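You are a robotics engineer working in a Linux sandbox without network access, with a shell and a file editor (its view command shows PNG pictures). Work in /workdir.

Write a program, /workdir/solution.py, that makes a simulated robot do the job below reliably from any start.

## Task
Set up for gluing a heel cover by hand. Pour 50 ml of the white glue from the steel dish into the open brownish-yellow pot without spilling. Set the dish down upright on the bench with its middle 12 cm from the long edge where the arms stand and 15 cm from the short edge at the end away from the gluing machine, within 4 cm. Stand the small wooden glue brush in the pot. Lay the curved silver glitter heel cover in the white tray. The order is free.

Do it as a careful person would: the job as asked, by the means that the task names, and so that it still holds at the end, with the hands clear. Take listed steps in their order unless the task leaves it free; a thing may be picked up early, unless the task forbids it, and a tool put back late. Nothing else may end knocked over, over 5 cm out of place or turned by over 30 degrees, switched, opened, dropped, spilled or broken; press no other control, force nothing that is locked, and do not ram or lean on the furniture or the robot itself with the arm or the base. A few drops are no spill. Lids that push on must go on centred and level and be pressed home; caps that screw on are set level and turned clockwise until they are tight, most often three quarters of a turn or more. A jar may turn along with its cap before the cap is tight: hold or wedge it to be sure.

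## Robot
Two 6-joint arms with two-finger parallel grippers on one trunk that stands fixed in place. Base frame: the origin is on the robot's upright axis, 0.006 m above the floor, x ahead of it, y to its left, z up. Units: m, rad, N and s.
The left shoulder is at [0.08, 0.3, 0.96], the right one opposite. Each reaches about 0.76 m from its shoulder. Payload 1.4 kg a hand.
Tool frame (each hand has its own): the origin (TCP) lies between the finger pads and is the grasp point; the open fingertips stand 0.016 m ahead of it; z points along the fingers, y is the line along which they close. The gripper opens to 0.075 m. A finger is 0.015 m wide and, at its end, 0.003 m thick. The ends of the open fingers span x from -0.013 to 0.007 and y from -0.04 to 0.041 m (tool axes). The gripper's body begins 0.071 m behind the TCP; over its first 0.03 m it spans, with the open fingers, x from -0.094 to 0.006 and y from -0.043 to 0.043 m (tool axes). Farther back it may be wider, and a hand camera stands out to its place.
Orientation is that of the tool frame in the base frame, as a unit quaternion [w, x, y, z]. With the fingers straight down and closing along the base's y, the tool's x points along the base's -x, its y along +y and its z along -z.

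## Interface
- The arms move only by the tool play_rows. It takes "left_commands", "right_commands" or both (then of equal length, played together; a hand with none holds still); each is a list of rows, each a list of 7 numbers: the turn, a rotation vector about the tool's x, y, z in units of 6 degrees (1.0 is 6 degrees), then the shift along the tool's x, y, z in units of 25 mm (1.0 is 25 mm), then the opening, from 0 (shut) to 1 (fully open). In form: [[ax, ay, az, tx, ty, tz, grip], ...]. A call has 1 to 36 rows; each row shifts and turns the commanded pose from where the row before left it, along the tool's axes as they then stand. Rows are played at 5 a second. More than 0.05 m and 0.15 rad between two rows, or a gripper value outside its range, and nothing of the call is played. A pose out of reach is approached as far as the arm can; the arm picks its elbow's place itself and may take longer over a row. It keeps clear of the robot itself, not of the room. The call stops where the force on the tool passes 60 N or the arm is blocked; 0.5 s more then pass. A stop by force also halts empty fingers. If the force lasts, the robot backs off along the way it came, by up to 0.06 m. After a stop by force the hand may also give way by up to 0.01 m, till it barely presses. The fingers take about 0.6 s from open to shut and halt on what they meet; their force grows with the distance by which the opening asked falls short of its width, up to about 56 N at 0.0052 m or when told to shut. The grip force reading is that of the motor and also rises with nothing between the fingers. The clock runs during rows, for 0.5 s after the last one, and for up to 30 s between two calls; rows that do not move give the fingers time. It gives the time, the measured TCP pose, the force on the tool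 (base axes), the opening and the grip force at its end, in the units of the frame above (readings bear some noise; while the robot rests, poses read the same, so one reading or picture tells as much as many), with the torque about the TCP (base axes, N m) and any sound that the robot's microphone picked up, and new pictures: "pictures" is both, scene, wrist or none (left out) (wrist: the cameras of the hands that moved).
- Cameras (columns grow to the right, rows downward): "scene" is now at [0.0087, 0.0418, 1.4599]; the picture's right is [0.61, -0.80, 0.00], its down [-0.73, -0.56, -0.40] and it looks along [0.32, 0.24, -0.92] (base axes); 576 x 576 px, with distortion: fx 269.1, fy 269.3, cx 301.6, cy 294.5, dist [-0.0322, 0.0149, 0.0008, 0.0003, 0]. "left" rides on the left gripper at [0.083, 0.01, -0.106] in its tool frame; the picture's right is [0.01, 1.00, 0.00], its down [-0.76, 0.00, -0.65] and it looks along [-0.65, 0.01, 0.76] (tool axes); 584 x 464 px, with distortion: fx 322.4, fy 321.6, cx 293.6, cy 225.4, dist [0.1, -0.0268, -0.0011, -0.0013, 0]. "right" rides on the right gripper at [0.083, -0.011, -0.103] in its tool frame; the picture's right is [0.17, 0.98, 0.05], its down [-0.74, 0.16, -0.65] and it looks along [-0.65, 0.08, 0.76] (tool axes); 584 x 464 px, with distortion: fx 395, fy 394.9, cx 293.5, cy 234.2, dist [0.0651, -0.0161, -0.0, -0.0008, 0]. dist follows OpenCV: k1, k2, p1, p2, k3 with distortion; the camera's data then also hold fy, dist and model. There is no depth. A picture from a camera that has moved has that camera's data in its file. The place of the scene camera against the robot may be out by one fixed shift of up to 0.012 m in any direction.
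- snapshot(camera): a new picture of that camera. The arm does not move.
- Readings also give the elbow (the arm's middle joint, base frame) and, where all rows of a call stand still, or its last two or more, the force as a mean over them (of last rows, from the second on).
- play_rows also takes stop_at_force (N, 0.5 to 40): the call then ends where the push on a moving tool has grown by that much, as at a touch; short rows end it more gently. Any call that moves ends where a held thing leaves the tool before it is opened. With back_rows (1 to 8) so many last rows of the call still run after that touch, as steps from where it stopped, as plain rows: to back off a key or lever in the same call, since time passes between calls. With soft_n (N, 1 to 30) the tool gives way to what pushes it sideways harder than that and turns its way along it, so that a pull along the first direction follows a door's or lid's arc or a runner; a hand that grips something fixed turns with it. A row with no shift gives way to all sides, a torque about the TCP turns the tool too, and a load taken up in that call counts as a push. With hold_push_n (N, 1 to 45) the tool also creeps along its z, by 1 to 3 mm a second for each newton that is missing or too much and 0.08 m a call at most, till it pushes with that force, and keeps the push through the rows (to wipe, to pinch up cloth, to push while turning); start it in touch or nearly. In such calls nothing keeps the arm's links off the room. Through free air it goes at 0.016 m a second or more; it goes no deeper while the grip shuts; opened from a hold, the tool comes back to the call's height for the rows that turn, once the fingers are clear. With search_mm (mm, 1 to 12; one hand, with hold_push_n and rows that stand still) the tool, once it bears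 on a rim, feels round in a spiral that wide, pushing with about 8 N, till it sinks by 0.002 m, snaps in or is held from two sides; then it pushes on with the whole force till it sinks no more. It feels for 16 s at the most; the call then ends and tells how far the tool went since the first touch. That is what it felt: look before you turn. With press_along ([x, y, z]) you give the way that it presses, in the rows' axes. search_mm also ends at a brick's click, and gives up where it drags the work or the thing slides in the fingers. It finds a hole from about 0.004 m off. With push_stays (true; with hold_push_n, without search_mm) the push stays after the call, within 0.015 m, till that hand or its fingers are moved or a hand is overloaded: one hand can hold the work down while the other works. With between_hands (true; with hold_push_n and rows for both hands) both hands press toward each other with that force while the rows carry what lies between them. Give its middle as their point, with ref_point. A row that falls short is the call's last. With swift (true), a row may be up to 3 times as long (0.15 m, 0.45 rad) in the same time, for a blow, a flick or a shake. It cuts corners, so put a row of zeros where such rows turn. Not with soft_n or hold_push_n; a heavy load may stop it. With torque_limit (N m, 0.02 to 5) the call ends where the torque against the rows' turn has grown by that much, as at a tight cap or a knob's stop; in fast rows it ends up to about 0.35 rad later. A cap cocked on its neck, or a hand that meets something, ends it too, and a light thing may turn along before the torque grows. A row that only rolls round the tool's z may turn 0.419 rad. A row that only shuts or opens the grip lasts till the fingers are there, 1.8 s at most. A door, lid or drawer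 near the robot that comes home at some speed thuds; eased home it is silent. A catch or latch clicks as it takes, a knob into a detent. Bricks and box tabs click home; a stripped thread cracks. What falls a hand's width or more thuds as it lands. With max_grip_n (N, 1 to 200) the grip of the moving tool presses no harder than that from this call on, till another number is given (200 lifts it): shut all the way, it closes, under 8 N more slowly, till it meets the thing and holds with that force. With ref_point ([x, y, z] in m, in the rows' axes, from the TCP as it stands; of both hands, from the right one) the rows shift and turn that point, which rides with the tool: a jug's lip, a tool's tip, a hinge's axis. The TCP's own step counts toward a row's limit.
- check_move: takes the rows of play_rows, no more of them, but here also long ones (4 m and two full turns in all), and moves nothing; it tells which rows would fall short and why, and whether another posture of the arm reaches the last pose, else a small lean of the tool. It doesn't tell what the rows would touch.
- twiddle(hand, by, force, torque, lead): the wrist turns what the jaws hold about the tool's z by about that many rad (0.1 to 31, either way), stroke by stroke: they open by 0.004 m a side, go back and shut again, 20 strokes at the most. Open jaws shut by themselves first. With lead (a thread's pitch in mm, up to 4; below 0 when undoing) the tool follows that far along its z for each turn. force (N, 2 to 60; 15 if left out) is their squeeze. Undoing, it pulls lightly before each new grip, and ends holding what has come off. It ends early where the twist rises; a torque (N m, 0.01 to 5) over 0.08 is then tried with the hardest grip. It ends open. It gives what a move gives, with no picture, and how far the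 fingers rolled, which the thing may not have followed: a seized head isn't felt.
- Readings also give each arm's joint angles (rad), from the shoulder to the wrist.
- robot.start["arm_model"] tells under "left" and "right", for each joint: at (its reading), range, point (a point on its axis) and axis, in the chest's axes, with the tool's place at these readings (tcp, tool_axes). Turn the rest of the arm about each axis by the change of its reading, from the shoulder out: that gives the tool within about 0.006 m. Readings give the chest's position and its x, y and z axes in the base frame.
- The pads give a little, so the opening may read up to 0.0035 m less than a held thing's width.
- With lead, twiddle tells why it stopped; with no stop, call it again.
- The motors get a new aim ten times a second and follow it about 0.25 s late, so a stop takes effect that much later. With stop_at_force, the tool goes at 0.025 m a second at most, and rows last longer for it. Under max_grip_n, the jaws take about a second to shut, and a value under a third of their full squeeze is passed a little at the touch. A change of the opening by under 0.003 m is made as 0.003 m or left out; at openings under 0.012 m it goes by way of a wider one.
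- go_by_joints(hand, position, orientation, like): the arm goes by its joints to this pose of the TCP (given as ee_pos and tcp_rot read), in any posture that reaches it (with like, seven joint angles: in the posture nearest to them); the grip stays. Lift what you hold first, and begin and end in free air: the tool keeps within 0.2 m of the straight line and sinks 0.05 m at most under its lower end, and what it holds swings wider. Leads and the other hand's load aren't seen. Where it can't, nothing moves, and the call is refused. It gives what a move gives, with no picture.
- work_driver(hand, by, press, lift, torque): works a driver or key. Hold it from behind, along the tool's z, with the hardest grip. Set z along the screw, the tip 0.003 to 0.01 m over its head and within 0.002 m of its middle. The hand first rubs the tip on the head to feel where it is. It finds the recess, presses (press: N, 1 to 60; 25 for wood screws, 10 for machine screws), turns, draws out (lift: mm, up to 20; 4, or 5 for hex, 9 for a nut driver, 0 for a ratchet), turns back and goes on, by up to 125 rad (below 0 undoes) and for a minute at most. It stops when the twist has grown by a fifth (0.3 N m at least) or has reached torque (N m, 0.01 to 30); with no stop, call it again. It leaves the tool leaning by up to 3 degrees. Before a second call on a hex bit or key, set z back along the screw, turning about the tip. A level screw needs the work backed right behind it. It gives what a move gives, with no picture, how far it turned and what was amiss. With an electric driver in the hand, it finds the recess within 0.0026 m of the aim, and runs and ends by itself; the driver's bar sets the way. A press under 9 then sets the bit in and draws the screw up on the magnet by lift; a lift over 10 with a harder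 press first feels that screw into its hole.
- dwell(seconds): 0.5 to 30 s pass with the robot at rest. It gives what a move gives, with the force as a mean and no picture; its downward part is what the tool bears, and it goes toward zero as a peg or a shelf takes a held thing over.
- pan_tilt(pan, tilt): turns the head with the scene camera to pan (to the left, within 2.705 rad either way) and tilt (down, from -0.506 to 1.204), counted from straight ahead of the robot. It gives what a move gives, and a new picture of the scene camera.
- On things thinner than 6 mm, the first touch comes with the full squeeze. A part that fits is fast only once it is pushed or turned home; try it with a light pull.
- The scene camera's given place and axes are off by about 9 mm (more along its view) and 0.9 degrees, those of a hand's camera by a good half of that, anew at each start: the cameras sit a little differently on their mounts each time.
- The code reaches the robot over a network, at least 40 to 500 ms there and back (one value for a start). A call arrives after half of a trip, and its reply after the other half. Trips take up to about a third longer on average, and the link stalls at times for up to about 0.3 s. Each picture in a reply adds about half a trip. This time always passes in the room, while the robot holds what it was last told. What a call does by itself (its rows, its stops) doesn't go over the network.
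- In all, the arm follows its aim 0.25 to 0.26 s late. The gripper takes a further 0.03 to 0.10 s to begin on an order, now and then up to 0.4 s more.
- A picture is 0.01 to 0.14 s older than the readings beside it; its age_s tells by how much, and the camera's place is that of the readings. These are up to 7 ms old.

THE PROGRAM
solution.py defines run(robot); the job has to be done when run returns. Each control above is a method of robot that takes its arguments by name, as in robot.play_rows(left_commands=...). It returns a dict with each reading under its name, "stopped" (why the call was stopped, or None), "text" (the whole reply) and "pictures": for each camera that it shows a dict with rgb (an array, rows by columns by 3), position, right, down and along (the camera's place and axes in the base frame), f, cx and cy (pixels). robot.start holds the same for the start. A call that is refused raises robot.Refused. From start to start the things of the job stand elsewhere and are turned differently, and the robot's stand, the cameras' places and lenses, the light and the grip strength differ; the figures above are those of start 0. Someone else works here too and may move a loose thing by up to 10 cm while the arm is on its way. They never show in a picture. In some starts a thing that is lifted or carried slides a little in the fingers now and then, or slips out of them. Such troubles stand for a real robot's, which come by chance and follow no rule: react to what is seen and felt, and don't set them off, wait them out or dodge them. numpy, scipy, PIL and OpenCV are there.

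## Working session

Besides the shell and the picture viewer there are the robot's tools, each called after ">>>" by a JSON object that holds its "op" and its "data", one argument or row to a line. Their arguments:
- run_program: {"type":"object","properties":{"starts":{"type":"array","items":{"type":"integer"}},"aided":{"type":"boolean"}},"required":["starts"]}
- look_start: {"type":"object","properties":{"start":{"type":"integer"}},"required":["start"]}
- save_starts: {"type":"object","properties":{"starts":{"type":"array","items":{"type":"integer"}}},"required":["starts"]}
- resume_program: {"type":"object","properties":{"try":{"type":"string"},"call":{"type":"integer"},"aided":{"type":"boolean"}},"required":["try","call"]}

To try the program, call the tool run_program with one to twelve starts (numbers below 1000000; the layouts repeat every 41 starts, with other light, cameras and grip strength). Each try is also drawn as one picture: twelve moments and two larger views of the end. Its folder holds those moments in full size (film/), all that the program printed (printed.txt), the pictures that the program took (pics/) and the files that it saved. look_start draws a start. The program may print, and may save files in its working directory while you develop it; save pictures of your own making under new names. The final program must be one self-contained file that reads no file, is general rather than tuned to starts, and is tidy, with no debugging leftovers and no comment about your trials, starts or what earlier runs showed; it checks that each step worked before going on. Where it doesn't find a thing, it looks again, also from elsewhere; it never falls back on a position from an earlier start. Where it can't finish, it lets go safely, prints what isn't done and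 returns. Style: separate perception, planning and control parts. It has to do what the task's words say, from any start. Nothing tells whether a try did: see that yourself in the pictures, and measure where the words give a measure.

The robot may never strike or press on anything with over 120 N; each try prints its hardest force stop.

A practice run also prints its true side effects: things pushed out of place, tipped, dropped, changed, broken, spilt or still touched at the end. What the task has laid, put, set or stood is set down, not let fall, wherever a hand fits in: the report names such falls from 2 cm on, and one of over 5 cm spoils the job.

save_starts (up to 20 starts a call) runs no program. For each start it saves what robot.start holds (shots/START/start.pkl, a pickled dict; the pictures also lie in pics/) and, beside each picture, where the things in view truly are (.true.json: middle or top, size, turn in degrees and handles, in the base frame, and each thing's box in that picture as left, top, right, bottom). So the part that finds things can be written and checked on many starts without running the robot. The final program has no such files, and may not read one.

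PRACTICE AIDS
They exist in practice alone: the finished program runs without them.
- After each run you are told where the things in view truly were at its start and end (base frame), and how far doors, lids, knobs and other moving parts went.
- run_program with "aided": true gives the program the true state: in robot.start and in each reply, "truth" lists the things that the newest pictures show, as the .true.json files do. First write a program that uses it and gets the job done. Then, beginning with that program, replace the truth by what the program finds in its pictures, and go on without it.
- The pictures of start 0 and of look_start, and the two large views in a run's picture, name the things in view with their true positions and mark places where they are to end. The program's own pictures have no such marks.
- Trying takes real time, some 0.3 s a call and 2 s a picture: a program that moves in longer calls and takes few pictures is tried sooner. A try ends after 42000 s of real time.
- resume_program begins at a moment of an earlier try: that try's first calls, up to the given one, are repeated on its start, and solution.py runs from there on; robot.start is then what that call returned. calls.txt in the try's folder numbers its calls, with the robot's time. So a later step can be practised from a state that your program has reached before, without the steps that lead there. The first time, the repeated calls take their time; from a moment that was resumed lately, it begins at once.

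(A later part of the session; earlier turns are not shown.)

```bash
cd /workdir && cat src/20_vessel.py
```

```text
# ---- the dish and the pot ---------------------------------------------------
RIM, MOUTH, SIDE, GLUE = range(4)      # kinds of edge; the mouth is the rim's inner one


class Vessel:
    """An open, tapered, round vessel: the middle of its rim, its axis and its glue level."""

    def __init__(self, shape, scale, centre, axis=UP, level=None):
        self.shape, self.scale = shape, scale
        self.centre, self.axis = np.array(centre, float), unit(axis)
        self.level = level          # the glue's depth under the rim's middle, at scale 1
        self.plumb = UP             # square to the glue's surface, in the vessel's frame

    @property
    def p(self):
        return self.centre

    @property
    def foot(self):
        return self.centre - self.axis * self.height

    @property
    def radius(self):
        return self.shape.top * self.scale

    @property
    def height(self):
        return self.shape.height * self.scale

    @property
    def flare(self):
        return (self.shape.top - self.shape.foot) / self.shape.height

    @property
    def frame(self):
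        return Pose(self.centre, turn_onto(UP, self.axis))

    def but(self, **changes):
        other = copy.copy(self)
        other.__dict__.update(changes)
        return other

    def shifted(self, by):
        return self.but(centre=self.centre + by)

    def carried(self, pose):
        return self.but(centre=pose.to_world(self.centre), axis=pose.R @ self.axis)

    def rescaled(self, scale, eye):
        """The vessel of another size that looks the same from the eye."""
        return self.but(scale=scale, centre=eye + (self.centre - eye) * scale / self.scale)

    def wall(self, angle, depth, inset=0.0):
        """Points on the wall, by their angle round the axis and depth under the rim."""
        angle, depth = np.broadcast_arrays(angle, depth)
        radius = self.shape.top - inset - self.flare * depth
        local = np.stack([radius * np.cos(angle), radius * np.sin(angle), -depth], -1)
        return self.frame.to_world(local * self.scale)

    def hull(self, margin=0.0, count=16):
        angle = np.linspace(0, 2 * np.pi, count, endpoint=False)
        depth = np.array([-margin, self.shape.height / 2, self.shape.height + margin])
        return self.wall(angle[:, None], depth, -margin).reshape(-1, 3)

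    def _under(self, surface):
        """ml under a surface, given as its height over the rim along one diameter."""
        inner = self.shape.top - self.shape.wall
        x, y = np.meshgrid(*[np.linspace(-inner, inner, 121)] * 2)
        floor = np.maximum(-self.shape.depth, (np.hypot(x, y) - inner) / self.flare)
        return np.maximum(surface(x / inner) - floor, 0).mean() * (2 * inner * 121 / 120) ** 2 \
            * self.scale ** 3 * 1e6

    def content(self):
        """ml of glue in it."""
        return self._under(lambda x: -self.level)

    def capacity(self, tilt, head=0.0):
        """ml that stay in it at a tilt, if the glue stands `head` over the lip."""
        inner = self.shape.top - self.shape.wall
        return self._under(lambda x: (x - 1) * inner * math.tan(tilt) + head / math.cos(tilt))

    def run_level(self):
        """The tilted vessel with its glue lying level, or as much of it as stays."""
        tilt, inner = angle_between(self.axis, UP), self.shape.top - self.shape.wall
        ml = min(self.content(), self.capacity(tilt, GLUE_HEAD))
        level = brentq(lambda depth: self._under(lambda x: x * inner * math.tan(tilt) - depth) - ml, 0, 1, xtol=1e-4)
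        return self.but(level=level, plumb=UP @ self.frame.R)

    def shore_depth(self, angle):
        """How far under the rim the glue meets the wall."""
        rise = self.plumb[0] * np.cos(angle) + self.plumb[1] * np.sin(angle)
        return ((self.level or 0.0) * self.plumb[2] + (self.shape.top - self.shape.wall) * rise) \
            / np.maximum(self.plumb[2] + self.flare * rise, 0.01)

    def edges(self, eye):
        """The edges seen from the eye: rows of kind, angle, depth and the way that the edge runs."""
        eye = self.frame.to_local(eye) / self.scale
        top, height = self.shape.top, self.shape.height
        angle = np.linspace(0, 2 * np.pi, 120, endpoint=False)
        out = np.c_[np.cos(angle), np.sin(angle)]
        facing = out @ eye[:2] - top - self.flare * eye[2]      # > 0 where the outside shows
        rows = [(RIM, a, 0, 0.01, 0) for a in (angle[facing < 0] if self.shape is POT else angle)]
        if self.shape is POT:
            rows += [(MOUTH, a, 0, 0.01, 0) for a in angle]
        if self.shape is POT and facing.max() > 0:
            rows += [(SIDE, a, height, 0.01, 0) for a in angle[facing > 0]]
            spread = math.acos((top + self.flare * eye[2]) / np.linalg.norm(eye[:2]))
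            rows += [(SIDE, bearing(eye) + s * spread, d, 0, -s * 0.0004)
                     for s in (-1, 1) for d in np.linspace(0.05, 0.95, 18) * height]
        if self.level is not None and eye[2] > 0:
            depth = self.shore_depth(angle)[:, None]
            shore = out * (top - self.shape.wall - self.flare * depth)
            through = shore + (eye[:2] - shore) * depth / (eye[2] + depth)
            clear = (np.linalg.norm(through, axis=1) < top - 0.004) & (depth[:, 0] < self.shape.depth)
            rows += [(GLUE, a, 0, 0.01, 0) for a in angle[clear]]
        return np.array(rows)

    def trace(self, view, edges):
        """Pixels and outward normals of edges."""
        kind, angle, depth, by_angle, by_depth = edges.T
        angle, depth = np.r_[angle, angle + by_angle], np.r_[depth, depth + by_depth]
        depth = np.where(np.tile(kind == GLUE, 2), self.shore_depth(angle), depth)
        inset = np.tile(np.isin(kind, (MOUTH, GLUE)), 2) * self.shape.wall
        here, ahead = np.split(view.project(self.wall(angle, depth, inset)), 2)
        along = unit(ahead - here)
        return here, np.c_[-along[:, 1], along[:, 0]]


class VesselFinder:
    """Fits a vessel's outline to the edges in a view."""

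    def __init__(self, view):
        self.view = view
        self.tone = tones(blur(view.rgb, 0.6))
        self.colour = blur(view.rgb, 0.6) / 255

    def contrast(self, vessel, kind, pixels, normals, step):
        """How much the picture looks like each edge there, from 0 to 1."""
        inner = sample(self.colour, pixels - normals * step)
        outer = sample(self.colour, pixels + normals * step)
        change = inner - outer
        if vessel.shape is POT:
            rim = (change[..., 0] * 0.7 - change[..., 2]) * 2.5
        else:
            rim = np.linalg.norm(change, axis=-1) * 0.5 + abs(change[..., 0] - change[..., 2])
        mouth = np.maximum(-change[..., 0], change[..., 2])       # before shade, or before glue
        value = np.maximum(np.select([kind == GLUE, kind == MOUTH], [change.mean(-1), mouth], rim), 0)
        return value / (value + 0.05) * self.view.shows(pixels)

    def search(self, guess, reach, sizes=7):
        """Slide and size the outline in the picture to where it fits best."""
        view, eye = self.view, self.view.pose.p
        distance = np.linalg.norm(guess.centre - eye)
        edges = guess.edges(eye)[::3]
        pixels, normals = guess.trace(view, edges)
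        middle = view.project(guess.centre)
        span = reach / distance * view.lens[0, 0]
        step = max(1.5, span / 22)
        shifts = np.array(list(itertools.product(np.arange(-span, span + step, step), repeat=2)))
        best = (-1, None, None)
        for size in (np.arange(sizes) - sizes // 2) / 3 * min(0.09, reach / distance) + 1:
            moved = middle + (pixels - middle) * size + shifts[:, None]
            score = self.contrast(guess, edges[:, 0], moved, normals, step + 0.5).mean(1)
            score *= 0.5 + self.filled(guess, middle, size, shifts)
            if score.max() > best[0]:
                best = (score.max(), shifts[score.argmax()], size)
        return guess.but(centre=eye + view.rays(middle + best[1])[0] * distance / best[2])

    def filled(self, guess, middle, size, shifts):
        """The share of the outline's inside that has the vessel's colour."""
        inside = guess.wall(np.linspace(0, 2 * np.pi, 12, endpoint=False), 0.0, guess.shape.top * 0.45)
        pixels = middle + (self.view.project(inside) - middle) * size + shifts[:, None]
        tone = sample(self.tone, pixels) - np.median(self.tone[self.view.hidden == 0], axis=0)
        if guess.shape is POT:
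            return (tone[..., 2] < -0.4).mean(1)
        return ((tone[..., 0] > -0.1) & (tone[..., 2] > -0.15)).mean(1)

    def support(self, vessel):
        """The share of a vessel's unhidden edges that show about where they should."""
        vessel = self.search(vessel, 0.005, sizes=1)
        edges = vessel.edges(self.view.pose.p)
        pixels, normals = vessel.trace(self.view, edges)
        clear = self.contrast(vessel, edges[:, 0], pixels, normals, 2.0) > 0.5
        return (clear.sum() + 5) / (self.view.shows(pixels).sum() + 5)

    def find(self, guess, reach=0.03):
        """The vessel near a guess, or None."""
        if not self.view.shows(self.view.project(guess.hull())).any():
            return None
        vessel = self.search(guess, reach)
        if reach > 0.012:
            vessel = self.search(vessel, 0.008)
        size = vessel.radius / np.linalg.norm(vessel.centre - self.view.pose.p) * self.view.lens[0, 0]
        for width in np.minimum((6, 5, 4, 3, 2, 2), max(size * 0.1, 2)):
            edges = vessel.edges(self.view.pose.p)
            pixels, normals = vessel.trace(self.view, edges)
            shown = self.view.shows(pixels)
            offsets = np.arange(-width, width + 0.01, 0.125)
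            strength = self.contrast(vessel, edges[:, 0], pixels + offsets[:, None, None] * normals,
                                     normals, 1.2)
            peak = (strength * (1 - 0.15 * (offsets[:, None] / 6) ** 2)).argmax(0)
            good = shown & (strength.max(0) > 0.2) & (abs(offsets[peak]) < width - 0.2)
            if good.sum() < 30:
                return None
            seen = pixels + offsets[peak, None] * normals
            vessel, miss = self.settle(vessel, guess, edges[good], seen[good], normals[good])
        vessel.support = (miss < 1.0).sum() / max(shown.sum(), 0.6 * len(edges))
        vessel.shore = (miss < 1.0)[edges[good, 0] == GLUE].sum() / 120
        return vessel if vessel.support > 0.5 else None

    def settle(self, vessel, guess, edges, seen, normals):
        """The least-squares fit of a vessel to edge pixels, and how far it misses each."""
        axes = vessel.frame.R[:, :2]

        def changed(x):
            level = None if vessel.level is None else vessel.level + x[5] * 1e-3
            return vessel.but(centre=vessel.centre + x[:3] * 1e-3,
                              axis=unit(vessel.axis + axes @ x[3:5] * 0.01), level=level)

        def misses(x):
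            return ((changed(x).trace(self.view, edges)[0] - seen) * normals).sum(1)

        def residuals(x):
            miss = misses(x)
            return np.r_[miss / (1 + (miss / 0.7) ** 2) ** 0.375,
                         (changed(x).axis - guess.axis) / radians(6), x[5] * 0.02]

        x = least_squares(residuals, np.zeros(6), method="lm", max_nfev=100, xtol=1e-3).x
        return changed(x), abs(misses(x))

    def opening(self, vessel):
        """The tones seen through a vessel's opening, on a grid over its rim."""
        x, y = np.meshgrid(*[np.linspace(-1, 1, 48)] * 2)
        points = vessel.frame.to_world(np.stack([x, y, 0 * x], -1) * vessel.radius)
        return blur(sample(self.tone, self.view.project(points)), 1.0), np.hypot(x, y) < 0.88

    def find_level(self, vessel):
        """The depth at which the glue's edge shows best on the wall."""
        levels = np.arange(0.3, 1.0, 0.01) * vessel.shape.depth
        scores = []
        for level in levels:
            trial = vessel.but(level=level)
            edges = trial.edges(self.view.pose.p)
            edges = edges[edges[:, 0] == GLUE]
            if len(edges) < 8:
                scores.append(0)
                continue
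            pixels, normals = trial.trace(self.view, edges)
            scores.append(self.contrast(trial, edges[:, 0], pixels, normals, 1.5).sum() / (len(edges) + 20))
        return levels[np.argmax(scores)]

    def find_filled(self, guess, reach=0.03):
        """As `find`, for a vessel whose glue level is not known."""
        found = []
        for level in {guess.level, None}:
            vessel = self.find(guess.but(level=level), reach)
            if vessel is not None:
                found.append(self.find(vessel.but(level=self.find_level(vessel)), 0.003))
        found = [v for v in found if v is not None and v.shore > 0.12]
        return max(found, key=lambda v: v.support, default=None)

    def find_again(self, known):
        """An upright vessel near its known place; its level is read anew if the view is steep enough."""
        sight = unit(self.view.pose.p - known.p)
        if sight[2] > 0.6:
            return self.find(known) if known.level is None else self.find_filled(known)
        # In a flat view the outline depends much on the camera's height and roll.
        found = self.find_best(known.shifted(UP * rise).but(axis=turn(sight * FLAT * roll) @ UP)
                               for rise in (0, -0.014, 0.014) for roll in (0, -0.07, 0.07))
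        return found and found.but(level=known.level)

    def find_best(self, guesses, reach=0.03):
        """As `find`, from several guesses."""
        found = []
        for guess in guesses:
            vessel = self.find(guess, reach)
            if vessel and np.linalg.norm(vessel.p - guess.p) < 1.5 * reach:
                found.append(vessel)
                if vessel.support > 0.85:
                    break
        return max(found, key=lambda v: v.support, default=None)

    def find_afar(self, guess, reach):
        """As `find`, if the vessel's distance is in doubt too."""
        sight = unit(guess.p - self.view.pose.p)
        return self.find_best((guess.shifted(sight * reach * share) for share in (0, -0.4, 0.4)), reach)

    def find_held(self, dish, pinch, across):
        """A dish whose wall is pinched at a point, as it has slid and turned about it."""
        sight = self.view.pose.p - dish.p
        along = unit(np.cross(dish.axis, across))
        axes = np.c_[np.cross(along, across), along, across]
        edges = np.array([(MOUTH, angle, 0, 0.01, 0) for angle in np.arange(60) * math.pi / 30])
        # Seen edge on, the far side of the rim would only count the near side again.
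        near = (dish.wall(edges[:, 1], 0.0) - dish.p) @ sight > dish.radius ** 2
        weight = np.where(near, 1.0, np.clip(unit(sight) @ dish.axis * 5 - 0.4, 0, 1))

        def moved(x):
            spin = turn(axes[:, 1:] @ x[3:] * 0.02)
            return dish.but(centre=pinch + spin @ (dish.p - pinch) + axes @ x[:3] * 1e-3, axis=spin @ dish.axis)

        def misfit(x, step):
            contrast = self.contrast(dish, np.full(60, RIM), *moved(x).trace(self.view, edges), step)
            return np.square(x) @ [5e-5, 2e-4, 8e-4, 1e-3, 5e-4] - (weight * contrast).mean()

        def refined(x):
            for step in (5, 2):
                x = minimize(misfit, x, (step,), method="Nelder-Mead",
                             options=dict(initial_simplex=x + np.eye(6, 5) * step / 2, xatol=0.2, fatol=0.003)).x
            return x

        inward = np.sign((pinch - dish.p) @ across)
        trials = [np.array([slide, -swing, 0.4 * swing * inward, 0, pivot])
                  for slide, swing, pivot in itertools.product(range(-6, 25, 2), (0, 5, 10), range(-8, 9, 2))]
        trials = [np.zeros(5)] + sorted(trials, key=lambda x: misfit(x, 6))[:4]
        best = min(map(refined, trials), key=lambda x: misfit(x, 2))
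        return moved(best) if misfit(best, 3) < misfit(np.zeros(5), 3) - 0.05 else dish
```

```bash
cd /workdir && cat src/30_flat.py src/40_kin.py
```

```text
# ---- things that lie flat ---------------------------------------------------
def mirrored(half, flip):
    """A closed outline from one half of it."""
    half = np.array(half, float) * 1e-3
    return tuple(map(tuple, np.vstack([half, half[::-1] * flip, half[:1]])))


def paleness(tone):
    return np.maximum(tone @ np.float32([0.3, -1.0, 1.0]), -0.05)


def yellowness(tone):
    return np.maximum(tone @ np.float32([0.3, 0.0, -1.0]), -0.05)


# Outlines run anticlockwise (mm).  The brush's head is toward +x, the cover's back toward +y.
Pattern = namedtuple("Pattern", "name outline height feature least")
COVER = Pattern("heel cover", mirrored(
    [(0, -14.5), (20, -16.5), (40, -22), (73, -30), (79, -19), (80, -8), (60, 2), (40, 9), (20, 13),
     (0, 14.5)], [-1, 1]), 0.001, paleness, 0.55)
BRUSH = Pattern("brush", mirrored(
    [(-57.5, -3), (-30, -4.8), (0, -4.6), (13, -3.8), (14, -7.5), (31, -7.5), (57.5, -9.5)],
    [1, -1]), BRUSH_RADIUS, yellowness, 0.5)
TRAY = Pattern("tray", mirrored(
    [(-85, -38), (-82, -46), (-73, -50), (73, -50), (82, -46), (85, -38)], [1, -1]), TRAY_SIZE[2], paleness, 0.5)

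Sighting = namedtuple("Sighting", "pose size score")


def along_outline(outline, spacing):
    """Evenly spaced points of an outline and its inward normals there."""
    run = np.r_[0, np.cumsum(np.linalg.norm(np.diff(outline, axis=0), axis=1))]
    marks = np.linspace(0, run[-1], int(run[-1] / spacing) + 2)
    points = np.c_[np.interp(marks, run, outline[:, 0]), np.interp(marks, run, outline[:, 1])]
    return (points[1:] + points[:-1]) / 2, unit(np.diff(points, axis=0)) @ [[0, 1], [-1, 0]]


class Chart:
    """A view redrawn from above, as if all that it shows lay in one level plane."""

    def __init__(self, view, frame, xs, ys, cell):
        self.frame, self.cell, self.corner = frame, cell, np.array([xs[0], ys[0]])
        self.x, self.y = np.meshgrid(np.arange(*xs, cell), np.arange(*ys, cell))
        self.points = frame.to_world(np.stack([self.x, self.y, 0 * self.x], -1))
        pixels = view.project(self.points)
        self.shown = view.shows(pixels)
        self.tone = tones(sample(blur(view.rgb, 0.6), pixels))

    def slopes(self, feature, soft=0.15):
        """The feature's gradient, with all clear edges of about unit length."""
        smooth = blur(feature, 1.0)
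        slope = np.stack([cv2.Sobel(smooth, -1, 1, 0), cv2.Sobel(smooth, -1, 0, 1)], -1)
        weight = morph(self.shown, cv2.MORPH_ERODE, 1) / (np.linalg.norm(slope, axis=-1) + soft)
        return (slope * weight[..., None]).astype(np.float32)

    def match(self, outline, slopes, angles, allowed, ample=0.7):
        """Where an outline, higher inside than outside, best follows the slopes.

        Its score suffers if less than an ample share of it shows.
        """
        points, normals = along_outline(outline, self.cell)
        half = int(np.linalg.norm(points, axis=1).max() / self.cell) + 1
        best = (-1.0,)
        for angle in angles:
            spin = turn_z(angle)[:2, :2].T
            columns, rows = (np.round(points @ spin / self.cell).astype(int) + half).T
            kernel = np.zeros((2 * half + 1, 2 * half + 1, 2), np.float32)
            np.add.at(kernel, (rows, columns), normals @ spin)
            score = allowed * sum(cv2.filter2D(slopes[..., i], -1, kernel[..., i],
                                               borderType=cv2.BORDER_CONSTANT) for i in range(2))
            at = score.argmax()
            best = max(best, (score.flat[at], self.x.flat[at], self.y.flat[at], angle))

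        def cells(x):
            return (points @ turn_z(x[2])[:2, :2].T * x[3] + x[:2] - self.corner) / self.cell

        def agreement(x):
            return (sample(slopes, cells(x)) * (normals @ turn_z(x[2])[:2, :2].T)).sum(1).mean()

        start = np.r_[best[1:], 1.0]
        steps = np.vstack([np.zeros(4), np.diag([self.cell, self.cell, 0.03, 0.03])])
        x = minimize(lambda x: 4 * (x[3] - 1) ** 2 - agreement(x), start, method="Nelder-Mead",
                     options=dict(initial_simplex=start + steps, xatol=2e-4, fatol=1e-3)).x
        shown = sample(self.shown.astype(np.float32), cells(x)).mean()
        return Sighting(self.frame @ Pose(np.r_[x[:2], 0], turn_z(x[2])), x[3],
                        agreement(x) / max(shown, ample))


class Bench(namedtuple("Bench", "frame scale")):
    """The bench top.  Its frame is at the front corner away from the machine, y to the back."""

    @property
    def z(self):
        return self.frame.p[2]

    @property
    def strip(self):
        return STRIP_WIDTH * self.scale

    @property
    def goal(self):
        return self.frame.to_world([-GOAL_FROM_END, GOAL_FROM_FRONT, 0])

    def chart(self, view, height, near=None, reach=0.0):
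        """A chart of the bare strip, or of a part of it, with tones taken against the wood's."""
        middle = self.frame.to_world([-0.5, 0.15, 0]) if near is None else near
        cell = np.clip(0.7 * np.linalg.norm(middle - view.pose.p) / view.lens[0, 0], 0.0015, 0.0025)
        x, y, _ = self.frame.to_local(middle)
        wide, deep = (0.6, 0.28) if near is None else (reach, reach)
        chart = Chart(view, self.frame.raised(height), (x - wide, x + wide), (y - deep, y + deep), cell)
        bare = chart.tone[chart.shown & (chart.y > 0) & (chart.y < self.strip) & (chart.x < 0)]
        if len(bare) < 500:
            return None
        warmth = bare[:, 1] - bare[:, 2]
        chart.tone -= np.median(bare[warmth >= np.percentile(warmth, 25)], axis=0)
        return chart


def find_flat(view, bench, pattern, known=None):
    """The pose of a flat thing on the bench, anywhere or not far from a known pose, or None."""
    chart = bench.chart(view, pattern.height * bench.scale, known and known.p, 0.22)
    if chart is None:
        return None
    chart.shown &= (chart.y > -0.06) & (chart.x < -0.005)
    outline, slopes = np.multiply(pattern.outline, bench.scale), chart.slopes(pattern.feature(chart.tone))
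    yaw = bearing(bench.frame.R.T @ known.R[:, 0]) if known else 0.0
    half = 90 if pattern is TRAY else 180
    likely = (chart.y > -0.015) * (chart.x < -0.04) * np.where(chart.y < bench.strip - 0.02, 1.0, 0.5)
    found = chart.match(outline, slopes, yaw + np.radians(np.arange(-half, half, 5)), likely,
                        ample=0.45 if pattern is TRAY else 0.7)     # the trunk may hide half of the tray
    least = pattern.least
    if known:
        same = chart.match(outline, slopes, yaw + np.radians([-5, 0, 5]),
                           np.linalg.norm((chart.points - known.p) * FLAT, axis=-1) < 0.02, ample=0.4)
        if same.score >= found.score:
            found, least = same, 0.8 * least
    pose = found.pose if found.score > least else None
    return pattern is COVER and found.score < 0.7 and find_creased(chart, bench, yaw) or pose


def find_creased(chart, bench, yaw):
    """The pose of a cover that doesn't lie flat, from the two ends of its pale patch, or None."""
    pale = morph(chart.shown & (blur(paleness(chart.tone), 1.0) > 0.3), cv2.MORPH_CLOSE, 2)
    for patch in blobs(pale, 0.0015 / chart.cell ** 2):
        points = np.c_[chart.x[patch], chart.y[patch], np.zeros(patch.sum())]
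        middle = points.mean(0)
        _, spread, axes = np.linalg.svd(points - middle, full_matrices=False)
        along = (points - middle) @ axes[0] * np.sign(axes[0] @ heading(yaw))
        ends = [points[abs(along - at) < 0.008] for at in (-0.032, 0.032)]
        if len(points) * chart.cell ** 2 < 0.0065 and 0 < middle[1] < bench.strip and spread[0] > 1.35 * spread[1] \
                and min(map(len, ends)) > 10:
            first, last = (end.mean(0) for end in ends)
            return chart.frame @ Pose((first + last) / 2, turn_z(bearing(last - first)))
    return None


def cover_share(view, tray, scale):
    """The share of the tray's smooth floor that shows the cover's edges and glitter."""
    span = np.outer(TRAY_SIZE[:2] / 2 - 0.018, [-scale, scale])
    chart = Chart(view, tray.raised((0.012 - TRAY_SIZE[2]) * scale), *span, 0.001)
    sight = chart.points[..., None, :] + (view.pose.p - chart.points)[..., None, :] * np.linspace(0.1, 0.7, 13)[:, None]
    clear = box_distance(sight, TRUNK).min(-1) > 0.012
    detail = np.linalg.norm(blur(chart.tone, 1.0) - blur(chart.tone, 2.5), axis=-1)[chart.shown & clear]
    return (detail > 0.018).mean() if len(detail) else 0.0


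def changed_share(before, after):
    """The share of a vessel's opening that looks unlike it did, narrow fringes aside."""
    change, inside = after[0] - before[0], before[1]
    change -= np.median(change[inside], axis=0)
    return morph(inside & (np.linalg.norm(change, axis=-1) > 0.25), cv2.MORPH_OPEN, 1).sum() / inside.sum()


def peak(strength, places, width):
    """The height of a curve's highest peak, and its place."""
    near = slice(max(strength.argmax() - width, 0), strength.argmax() + width + 1)
    return strength.max(), np.average(places[near], weights=strength[near] ** 4 + 1e-18)


def find_edge(chart, axis, around, span, reach=0.03):
    """How clearly and where, near a guess, the colour changes along a whole straight line of the chart."""
    tone, shown = (a if axis == 0 else a.swapaxes(0, 1) for a in (chart.tone, chart.shown))
    across, along = (chart.x[0], chart.y[:, 0]) if axis == 0 else (chart.y[:, 0], chart.x[0])
    rows = (along > span[0]) & (along < span[1])
    smooth = cv2.blur(tone[rows], (1, 9)) * np.float32([0.5, 2, 2])
    step = np.linalg.norm(smooth[:, 4:] - smooth[:, :-4], axis=-1)
    step *= shown[rows, 4:] & shown[rows, :-4]
    strength = (step / (step + 0.15)).mean(0) * np.exp(-((across[2:-2] - around) / reach) ** 2)
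    return peak(strength, across[2:-2], 2)


def find_shore(view, frame, span):
    """How clearly and where, along a frame's x axis, a sharp step or a dark line marks the glue's edge."""
    chart = Chart(view, frame, np.add(span, [-0.007, 0.007]), (-0.02, 0.02), 0.0007)
    light = cv2.blur(chart.tone[..., 0], (1, 7))
    fine = blur(light, 1.0) - blur(light, 3.0)
    line, step = np.median(-fine, axis=0), np.median(np.gradient(fine, axis=1), axis=0)
    return peak(np.hypot(np.maximum(line, 0), 4 * step)[10:-10], chart.x[0, 10:-10], 4)


def read_tilt(view, dish, expected_axis):
    """The tilt of a pouring dish, from how far the glue's surface reaches from the lip to the floor, or None."""
    lip = dish.p + unit(np.cross(np.cross(UP, dish.axis), dish.axis)) * (DISH.top - DISH.wall) * dish.scale
    depth = DISH.depth * dish.scale
    tilts = angle_between(expected_axis, UP) + np.radians([15, -4])     # it can sag in the fingers, but hardly rise
    span = depth / np.sin(np.maximum(tilts, radians(25))) + GLUE_CREEP
    clear, width = max(find_shore(view, Pose(lip, turn_z(bearing(-expected_axis) + skew)), span)
                       for skew in np.arange(-4, 5) * 0.05)
    return math.asin(min(depth / (width - GLUE_CREEP), 1)) if clear > 0.009 else None


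def find_bench(view):
    """The bench, from the corner of its white mat and its own edges, or None."""
    chart = Chart(view, Pose(UP * BENCH_HEIGHT, np.eye(3)), (0.1, 1.5), (-0.8, 0.7), 0.005)
    usual, bright = np.percentile(chart.tone[chart.shown, 0], [40, 97])
    white = np.clip(((chart.tone[..., 0] - usual) / (bright - usual) - 0.3) * 2, 0, 1) * chart.shown
    middle = np.array([-0.2, 0.1])
    corner = np.array([(-0.6, 0.0), (0.0, 0.0), (0.0, 0.45)]) - middle
    mat = chart.match(corner, chart.slopes(white, 0.8), np.radians(np.arange(-135, 0, 1.5)),
                      blur(white, 12) > 0.15)
    if mat.score < 0.3:
        return None
    frame = mat.pose @ Pose(np.r_[-middle * mat.size - [0, STRIP_WIDTH], 0], np.eye(3))
    chart = Chart(view, frame, (-0.65, 0.1), (-0.1, 0.36), 0.002)
    front, back = (find_edge(chart, 1, y, (-0.6, -0.02))[1] for y in (0.0, STRIP_WIDTH))
    corner = frame.to_world([find_edge(chart, 0, 0.005, (0.02, 0.24))[1], front, 0])
    # A larger bench is also higher, so the strip's apparent width gives both.
    eye = view.pose.p[2]
    size = (back - front) / STRIP_WIDTH / (eye - BENCH_HEIGHT)
    scale = size * eye / (1 + size * BENCH_HEIGHT)
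    return Bench(Pose(view.at_height(corner, BENCH_HEIGHT * scale), frame.R), scale)


def find_vessel(view, bench, shape, near=None, reach=0.12):
    """A vessel that stands on the bench, found by its colour and then its outline, or None."""
    chart = bench.chart(view, shape.height * bench.scale * 0.6, near, reach + 0.05)
    if chart is None:
        return None
    if shape is POT:
        like = np.clip(-chart.tone[..., 2] / 0.8, 0, 1) * (chart.tone[..., 0] < 0.15) * chart.shown
    else:
        like = np.clip(paleness(chart.tone) / 0.25, 0, 1) * chart.shown
    inner, outer = (cv2.filter2D(like, -1, kernel / kernel.sum())
                    for kernel in (disc(shape.top * 0.95 / chart.cell), disc(shape.top * 1.5 / chart.cell)))
    score = (inner - outer) * ((chart.y > 0) & (chart.y < bench.strip + 0.05) & (chart.x < 0))
    finder, found = VesselFinder(view), []
    while score.max() > 0.1 and len(found) < 5:
        spot = chart.points.reshape(-1, 3)[score.argmax()]
        score[np.linalg.norm(chart.points - spot, axis=-1) < 0.06] = 0
        guess = Vessel(shape, bench.scale, spot + UP * shape.height * bench.scale * 0.4,
                       level=0.022 if shape is DISH else None)
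        vessel = finder.find_filled(guess, 0.025) if shape is DISH else finder.find(guess, 0.025)
        if vessel and abs(vessel.centre[2] - guess.centre[2]) > 0.12 * (view.pose.p[2] - bench.z):
            vessel = None
        if vessel and vessel.support > 0.85:
            return vessel
        found.append(vessel)
    return max((v for v in found if v and v.support > 0.68), key=lambda v: v.support, default=None)


# =============================================================================
# Planning
# =============================================================================
class Kinematics:
    """Closed-form kinematics of one arm.

    Its angles are: swing, shoulder, elbow, wrist pitch, wrist yaw and roll.
    """

    def __init__(self, model, chest):
        used = [0, 1, 3, 4, 5, 6]
        point = np.array(model["point"])[used] + chest
        axis = np.array(model["axis"])[used]
        tool = Pose(np.array(model["tcp"]) + chest, np.array(model["tool_axes"]).T)
        wrist = point[4] + axis[4] * ((point[5] - point[4]) @ axis[4])
        self.base = np.r_[point[0, :2], point[1, 2]]
        self.lengths = [apart(point[0], point[1]), np.linalg.norm(point[2] - point[1]),
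                        np.linalg.norm(point[3] - point[2]), np.linalg.norm(wrist - point[3])]
        self.wrist = tool.to_local(wrist)
        now = self.angles(tool)
        link = turn_z(now[0]) @ turn_y(now[1:4].sum())
        own_axes = [UP, link[:, 1], link[:, 1], link[:, 1], link[:, 0], tool.R[:, 2]]
        sign = np.sign((axis * own_axes).sum(1))
        room = np.array(model["range"])[used] - np.array(model["at"])[used, None]
        self.low, self.high = np.sort(now[:, None] + sign[:, None] * room, axis=1).T
        self.low[2] = 0.2       # the elbow stays bent

    def angles(self, tool):
        offset, upper, fore, link = self.lengths
        x, y, z = tool.p + tool.R @ self.wrist - self.base
        swing = math.atan2(y, x)
        axes = turn_z(-swing) @ tool.R
        pitch = math.atan2(axes[0, 2], axes[2, 2]) % (2 * math.pi)
        out, rise = math.hypot(x, y) - offset - link * math.sin(pitch), z - link * math.cos(pitch)
        cosine = (out * out + rise * rise - upper ** 2 - fore ** 2) / (2 * upper * fore)
        if abs(cosine) > 1:
            return None
        elbow = math.acos(cosine)
        shoulder = math.atan2(out, rise) - math.atan2(fore * math.sin(elbow), upper + fore * cosine)
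        return np.array([swing, shoulder, elbow, pitch - shoulder - elbow,
                         -math.asin(min(1.0, max(-1.0, axes[1, 2]))), math.atan2(axes[1, 0], axes[1, 1])])

    def joints(self, angles):
        """Where the shoulder, the elbow and the two wrist joints are."""
        slopes = np.r_[math.pi / 2, np.cumsum(angles[1:4])]
        out, rise = np.cumsum(self.lengths * np.sin(slopes)), np.cumsum(self.lengths * np.cos(slopes))
        return self.base + out[:, None] * heading(angles[0]) + rise[:, None] * UP

    def tool(self, angles):
        axes = turn_z(angles[0]) @ turn_y(angles[1:4].sum()) @ turn_x(angles[4]) @ turn_z(angles[5])
        return Pose(self.joints(angles)[-1] - axes @ self.wrist, axes)

    def slack(self, tool):
        """How far (rad) the joint nearest its end is from it; below 0 if out of reach.

        A nearly straight elbow counts by the reach that it has left, a decimetre for a radian.
        """
        angles = self.angles(tool)
        if angles is None:
            return -1.0
        stretch = sum(self.lengths[1:3]) * (math.cos(self.low[2] / 2) - math.cos(angles[2] / 2)) / 0.1
        return min((angles - self.low).min(), (self.high - angles).min(), stretch)


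class ArmModel:
    """An arm's reach and bulk, and what has been learnt about the errors of its readings."""

    # Sections of a finger: z, x from, x to, thickness.
    FINGER = np.array([(0.016, -0.001, 0.007, 0.003), (-0.010, -0.016, 0.003, 0.012),
                       (-0.040, -0.042, -0.004, 0.028), (-0.071, -0.075, -0.011, 0.044)])
    # Balls (tool axes) that the robot itself keeps off its trunk.
    GUARDED = np.array([(0.082, 0.0, -0.121, 0.026), (-0.044, 0.0, -0.168, 0.034)] + [
        (x, side * y, z, 0.023) for side in (-1, 1)
        for x, y, z in ((-0.078, 0.044, -0.06), (-0.007, 0.044, -0.053), (-0.005, 0.028, -0.008))])

    def __init__(self, kinematics, camera):
        self.kinematics = kinematics
        self.mount = camera.pose            # the hand camera in the tool's frame, as given
        top = camera.rays([camera.lens[0, 2], 12])[0]
        self.sight_limit = math.atan2(-top[0], top[2])      # the picture's top, from the tool's z
        self.camera_shift = np.zeros(3)     # the error of that place
        self.droop = np.zeros(3)            # read against true orientation, in the arm's plane
        self.offset = np.zeros(3)           # true against read position
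        self.berth = 0.0                    # kept from the trunk, beyond what the robot keeps

    def error(self, tool):
        swing = bearing(tool.to_world(self.kinematics.wrist) - self.kinematics.base)
        return turn(turn_z(swing) @ self.droop)

    def as_read(self, tool):
        return Pose(tool.p - self.offset, self.error(tool.shifted(-self.offset)) @ tool.R)

    def as_true(self, tool):
        return Pose(tool.p + self.offset, self.error(tool).T @ tool.R)

    def learn_upright(self, tool, seen_up):
        """Correct the droop from how a plumb line appears with the tool at this pose."""
        swing = bearing(tool.to_world(self.kinematics.wrist) - self.kinematics.base)
        self.droop = self.droop + turn_z(-swing) @ turn_vector(turn_onto(UP, seen_up))

    def camera(self, tool):
        return tool @ self.mount.shifted(self.camera_shift)

    def slack(self, tool):
        """The joints' slack, or the way left to the trunk (a decimetre for a radian) if that is less."""
        read = self.as_read(tool)
        gap = (box_distance(read.to_world(self.GUARDED[:, :3]), TRUNK) - self.GUARDED[:, 3]).min()
        return min(self.kinematics.slack(read), (gap - self.berth) / 0.1)

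    def outward(self, point):
        return bearing(point - self.kinematics.base)

    def hand_hulls(self, opening, margin=0.002):
        """Convex parts that cover the fingers and the gripper's body (tool axes)."""
        hulls = [np.array(list(itertools.product((-0.094, 0.012), (-0.09, 0.09), (-0.064, -0.10))))]
        for side in (-1, 1):
            for pair in zip(self.FINGER, self.FINGER[1:]):
                hulls.append(np.array([(x, side * (opening / 2 + y), z + margin) for z, a, b, thick in pair
                                       for x in (a - margin, b + margin) for y in (-margin, thick + margin)]))
        return hulls

    def hand_balls(self, opening):
        """Balls (x, y, z, radius in tool axes) that cover the hand but for the fingers' ends."""
        balls = [(-0.044, 0, -0.125, 0.036), (*(self.mount.p - self.mount.R[:, 2] * 0.01), 0.026),
                 (0.035, 0, -0.105, 0.018)]
        for side in (-1, 1):
            balls += [(-0.014, side * (opening / 2 + 0.008), -0.026, 0.014),
                      (-0.032, side * (opening / 2 + 0.018), -0.055, 0.023)]
            balls += [(x, side * 0.028, -0.087, 0.021) for x in (-0.078, -0.044, -0.010)]
        return np.array(balls)

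    def balls(self, tool, opening):
        """Balls that cover the hand and the arm (base frame)."""
        hand = self.hand_balls(opening)
        hand[:, :3] = tool.to_world(hand[:, :3])
        angles = self.kinematics.angles(self.as_read(tool))
        if angles is None:
            return hand
        shoulder, elbow, pitch, wrist = self.kinematics.joints(angles)
        arm = np.vstack([np.linspace(shoulder, elbow, 6)[3:], np.linspace(elbow, pitch, 6)[1:], [wrist]])
        return np.vstack([hand, np.c_[arm, np.full(len(arm), 0.048)]])
```

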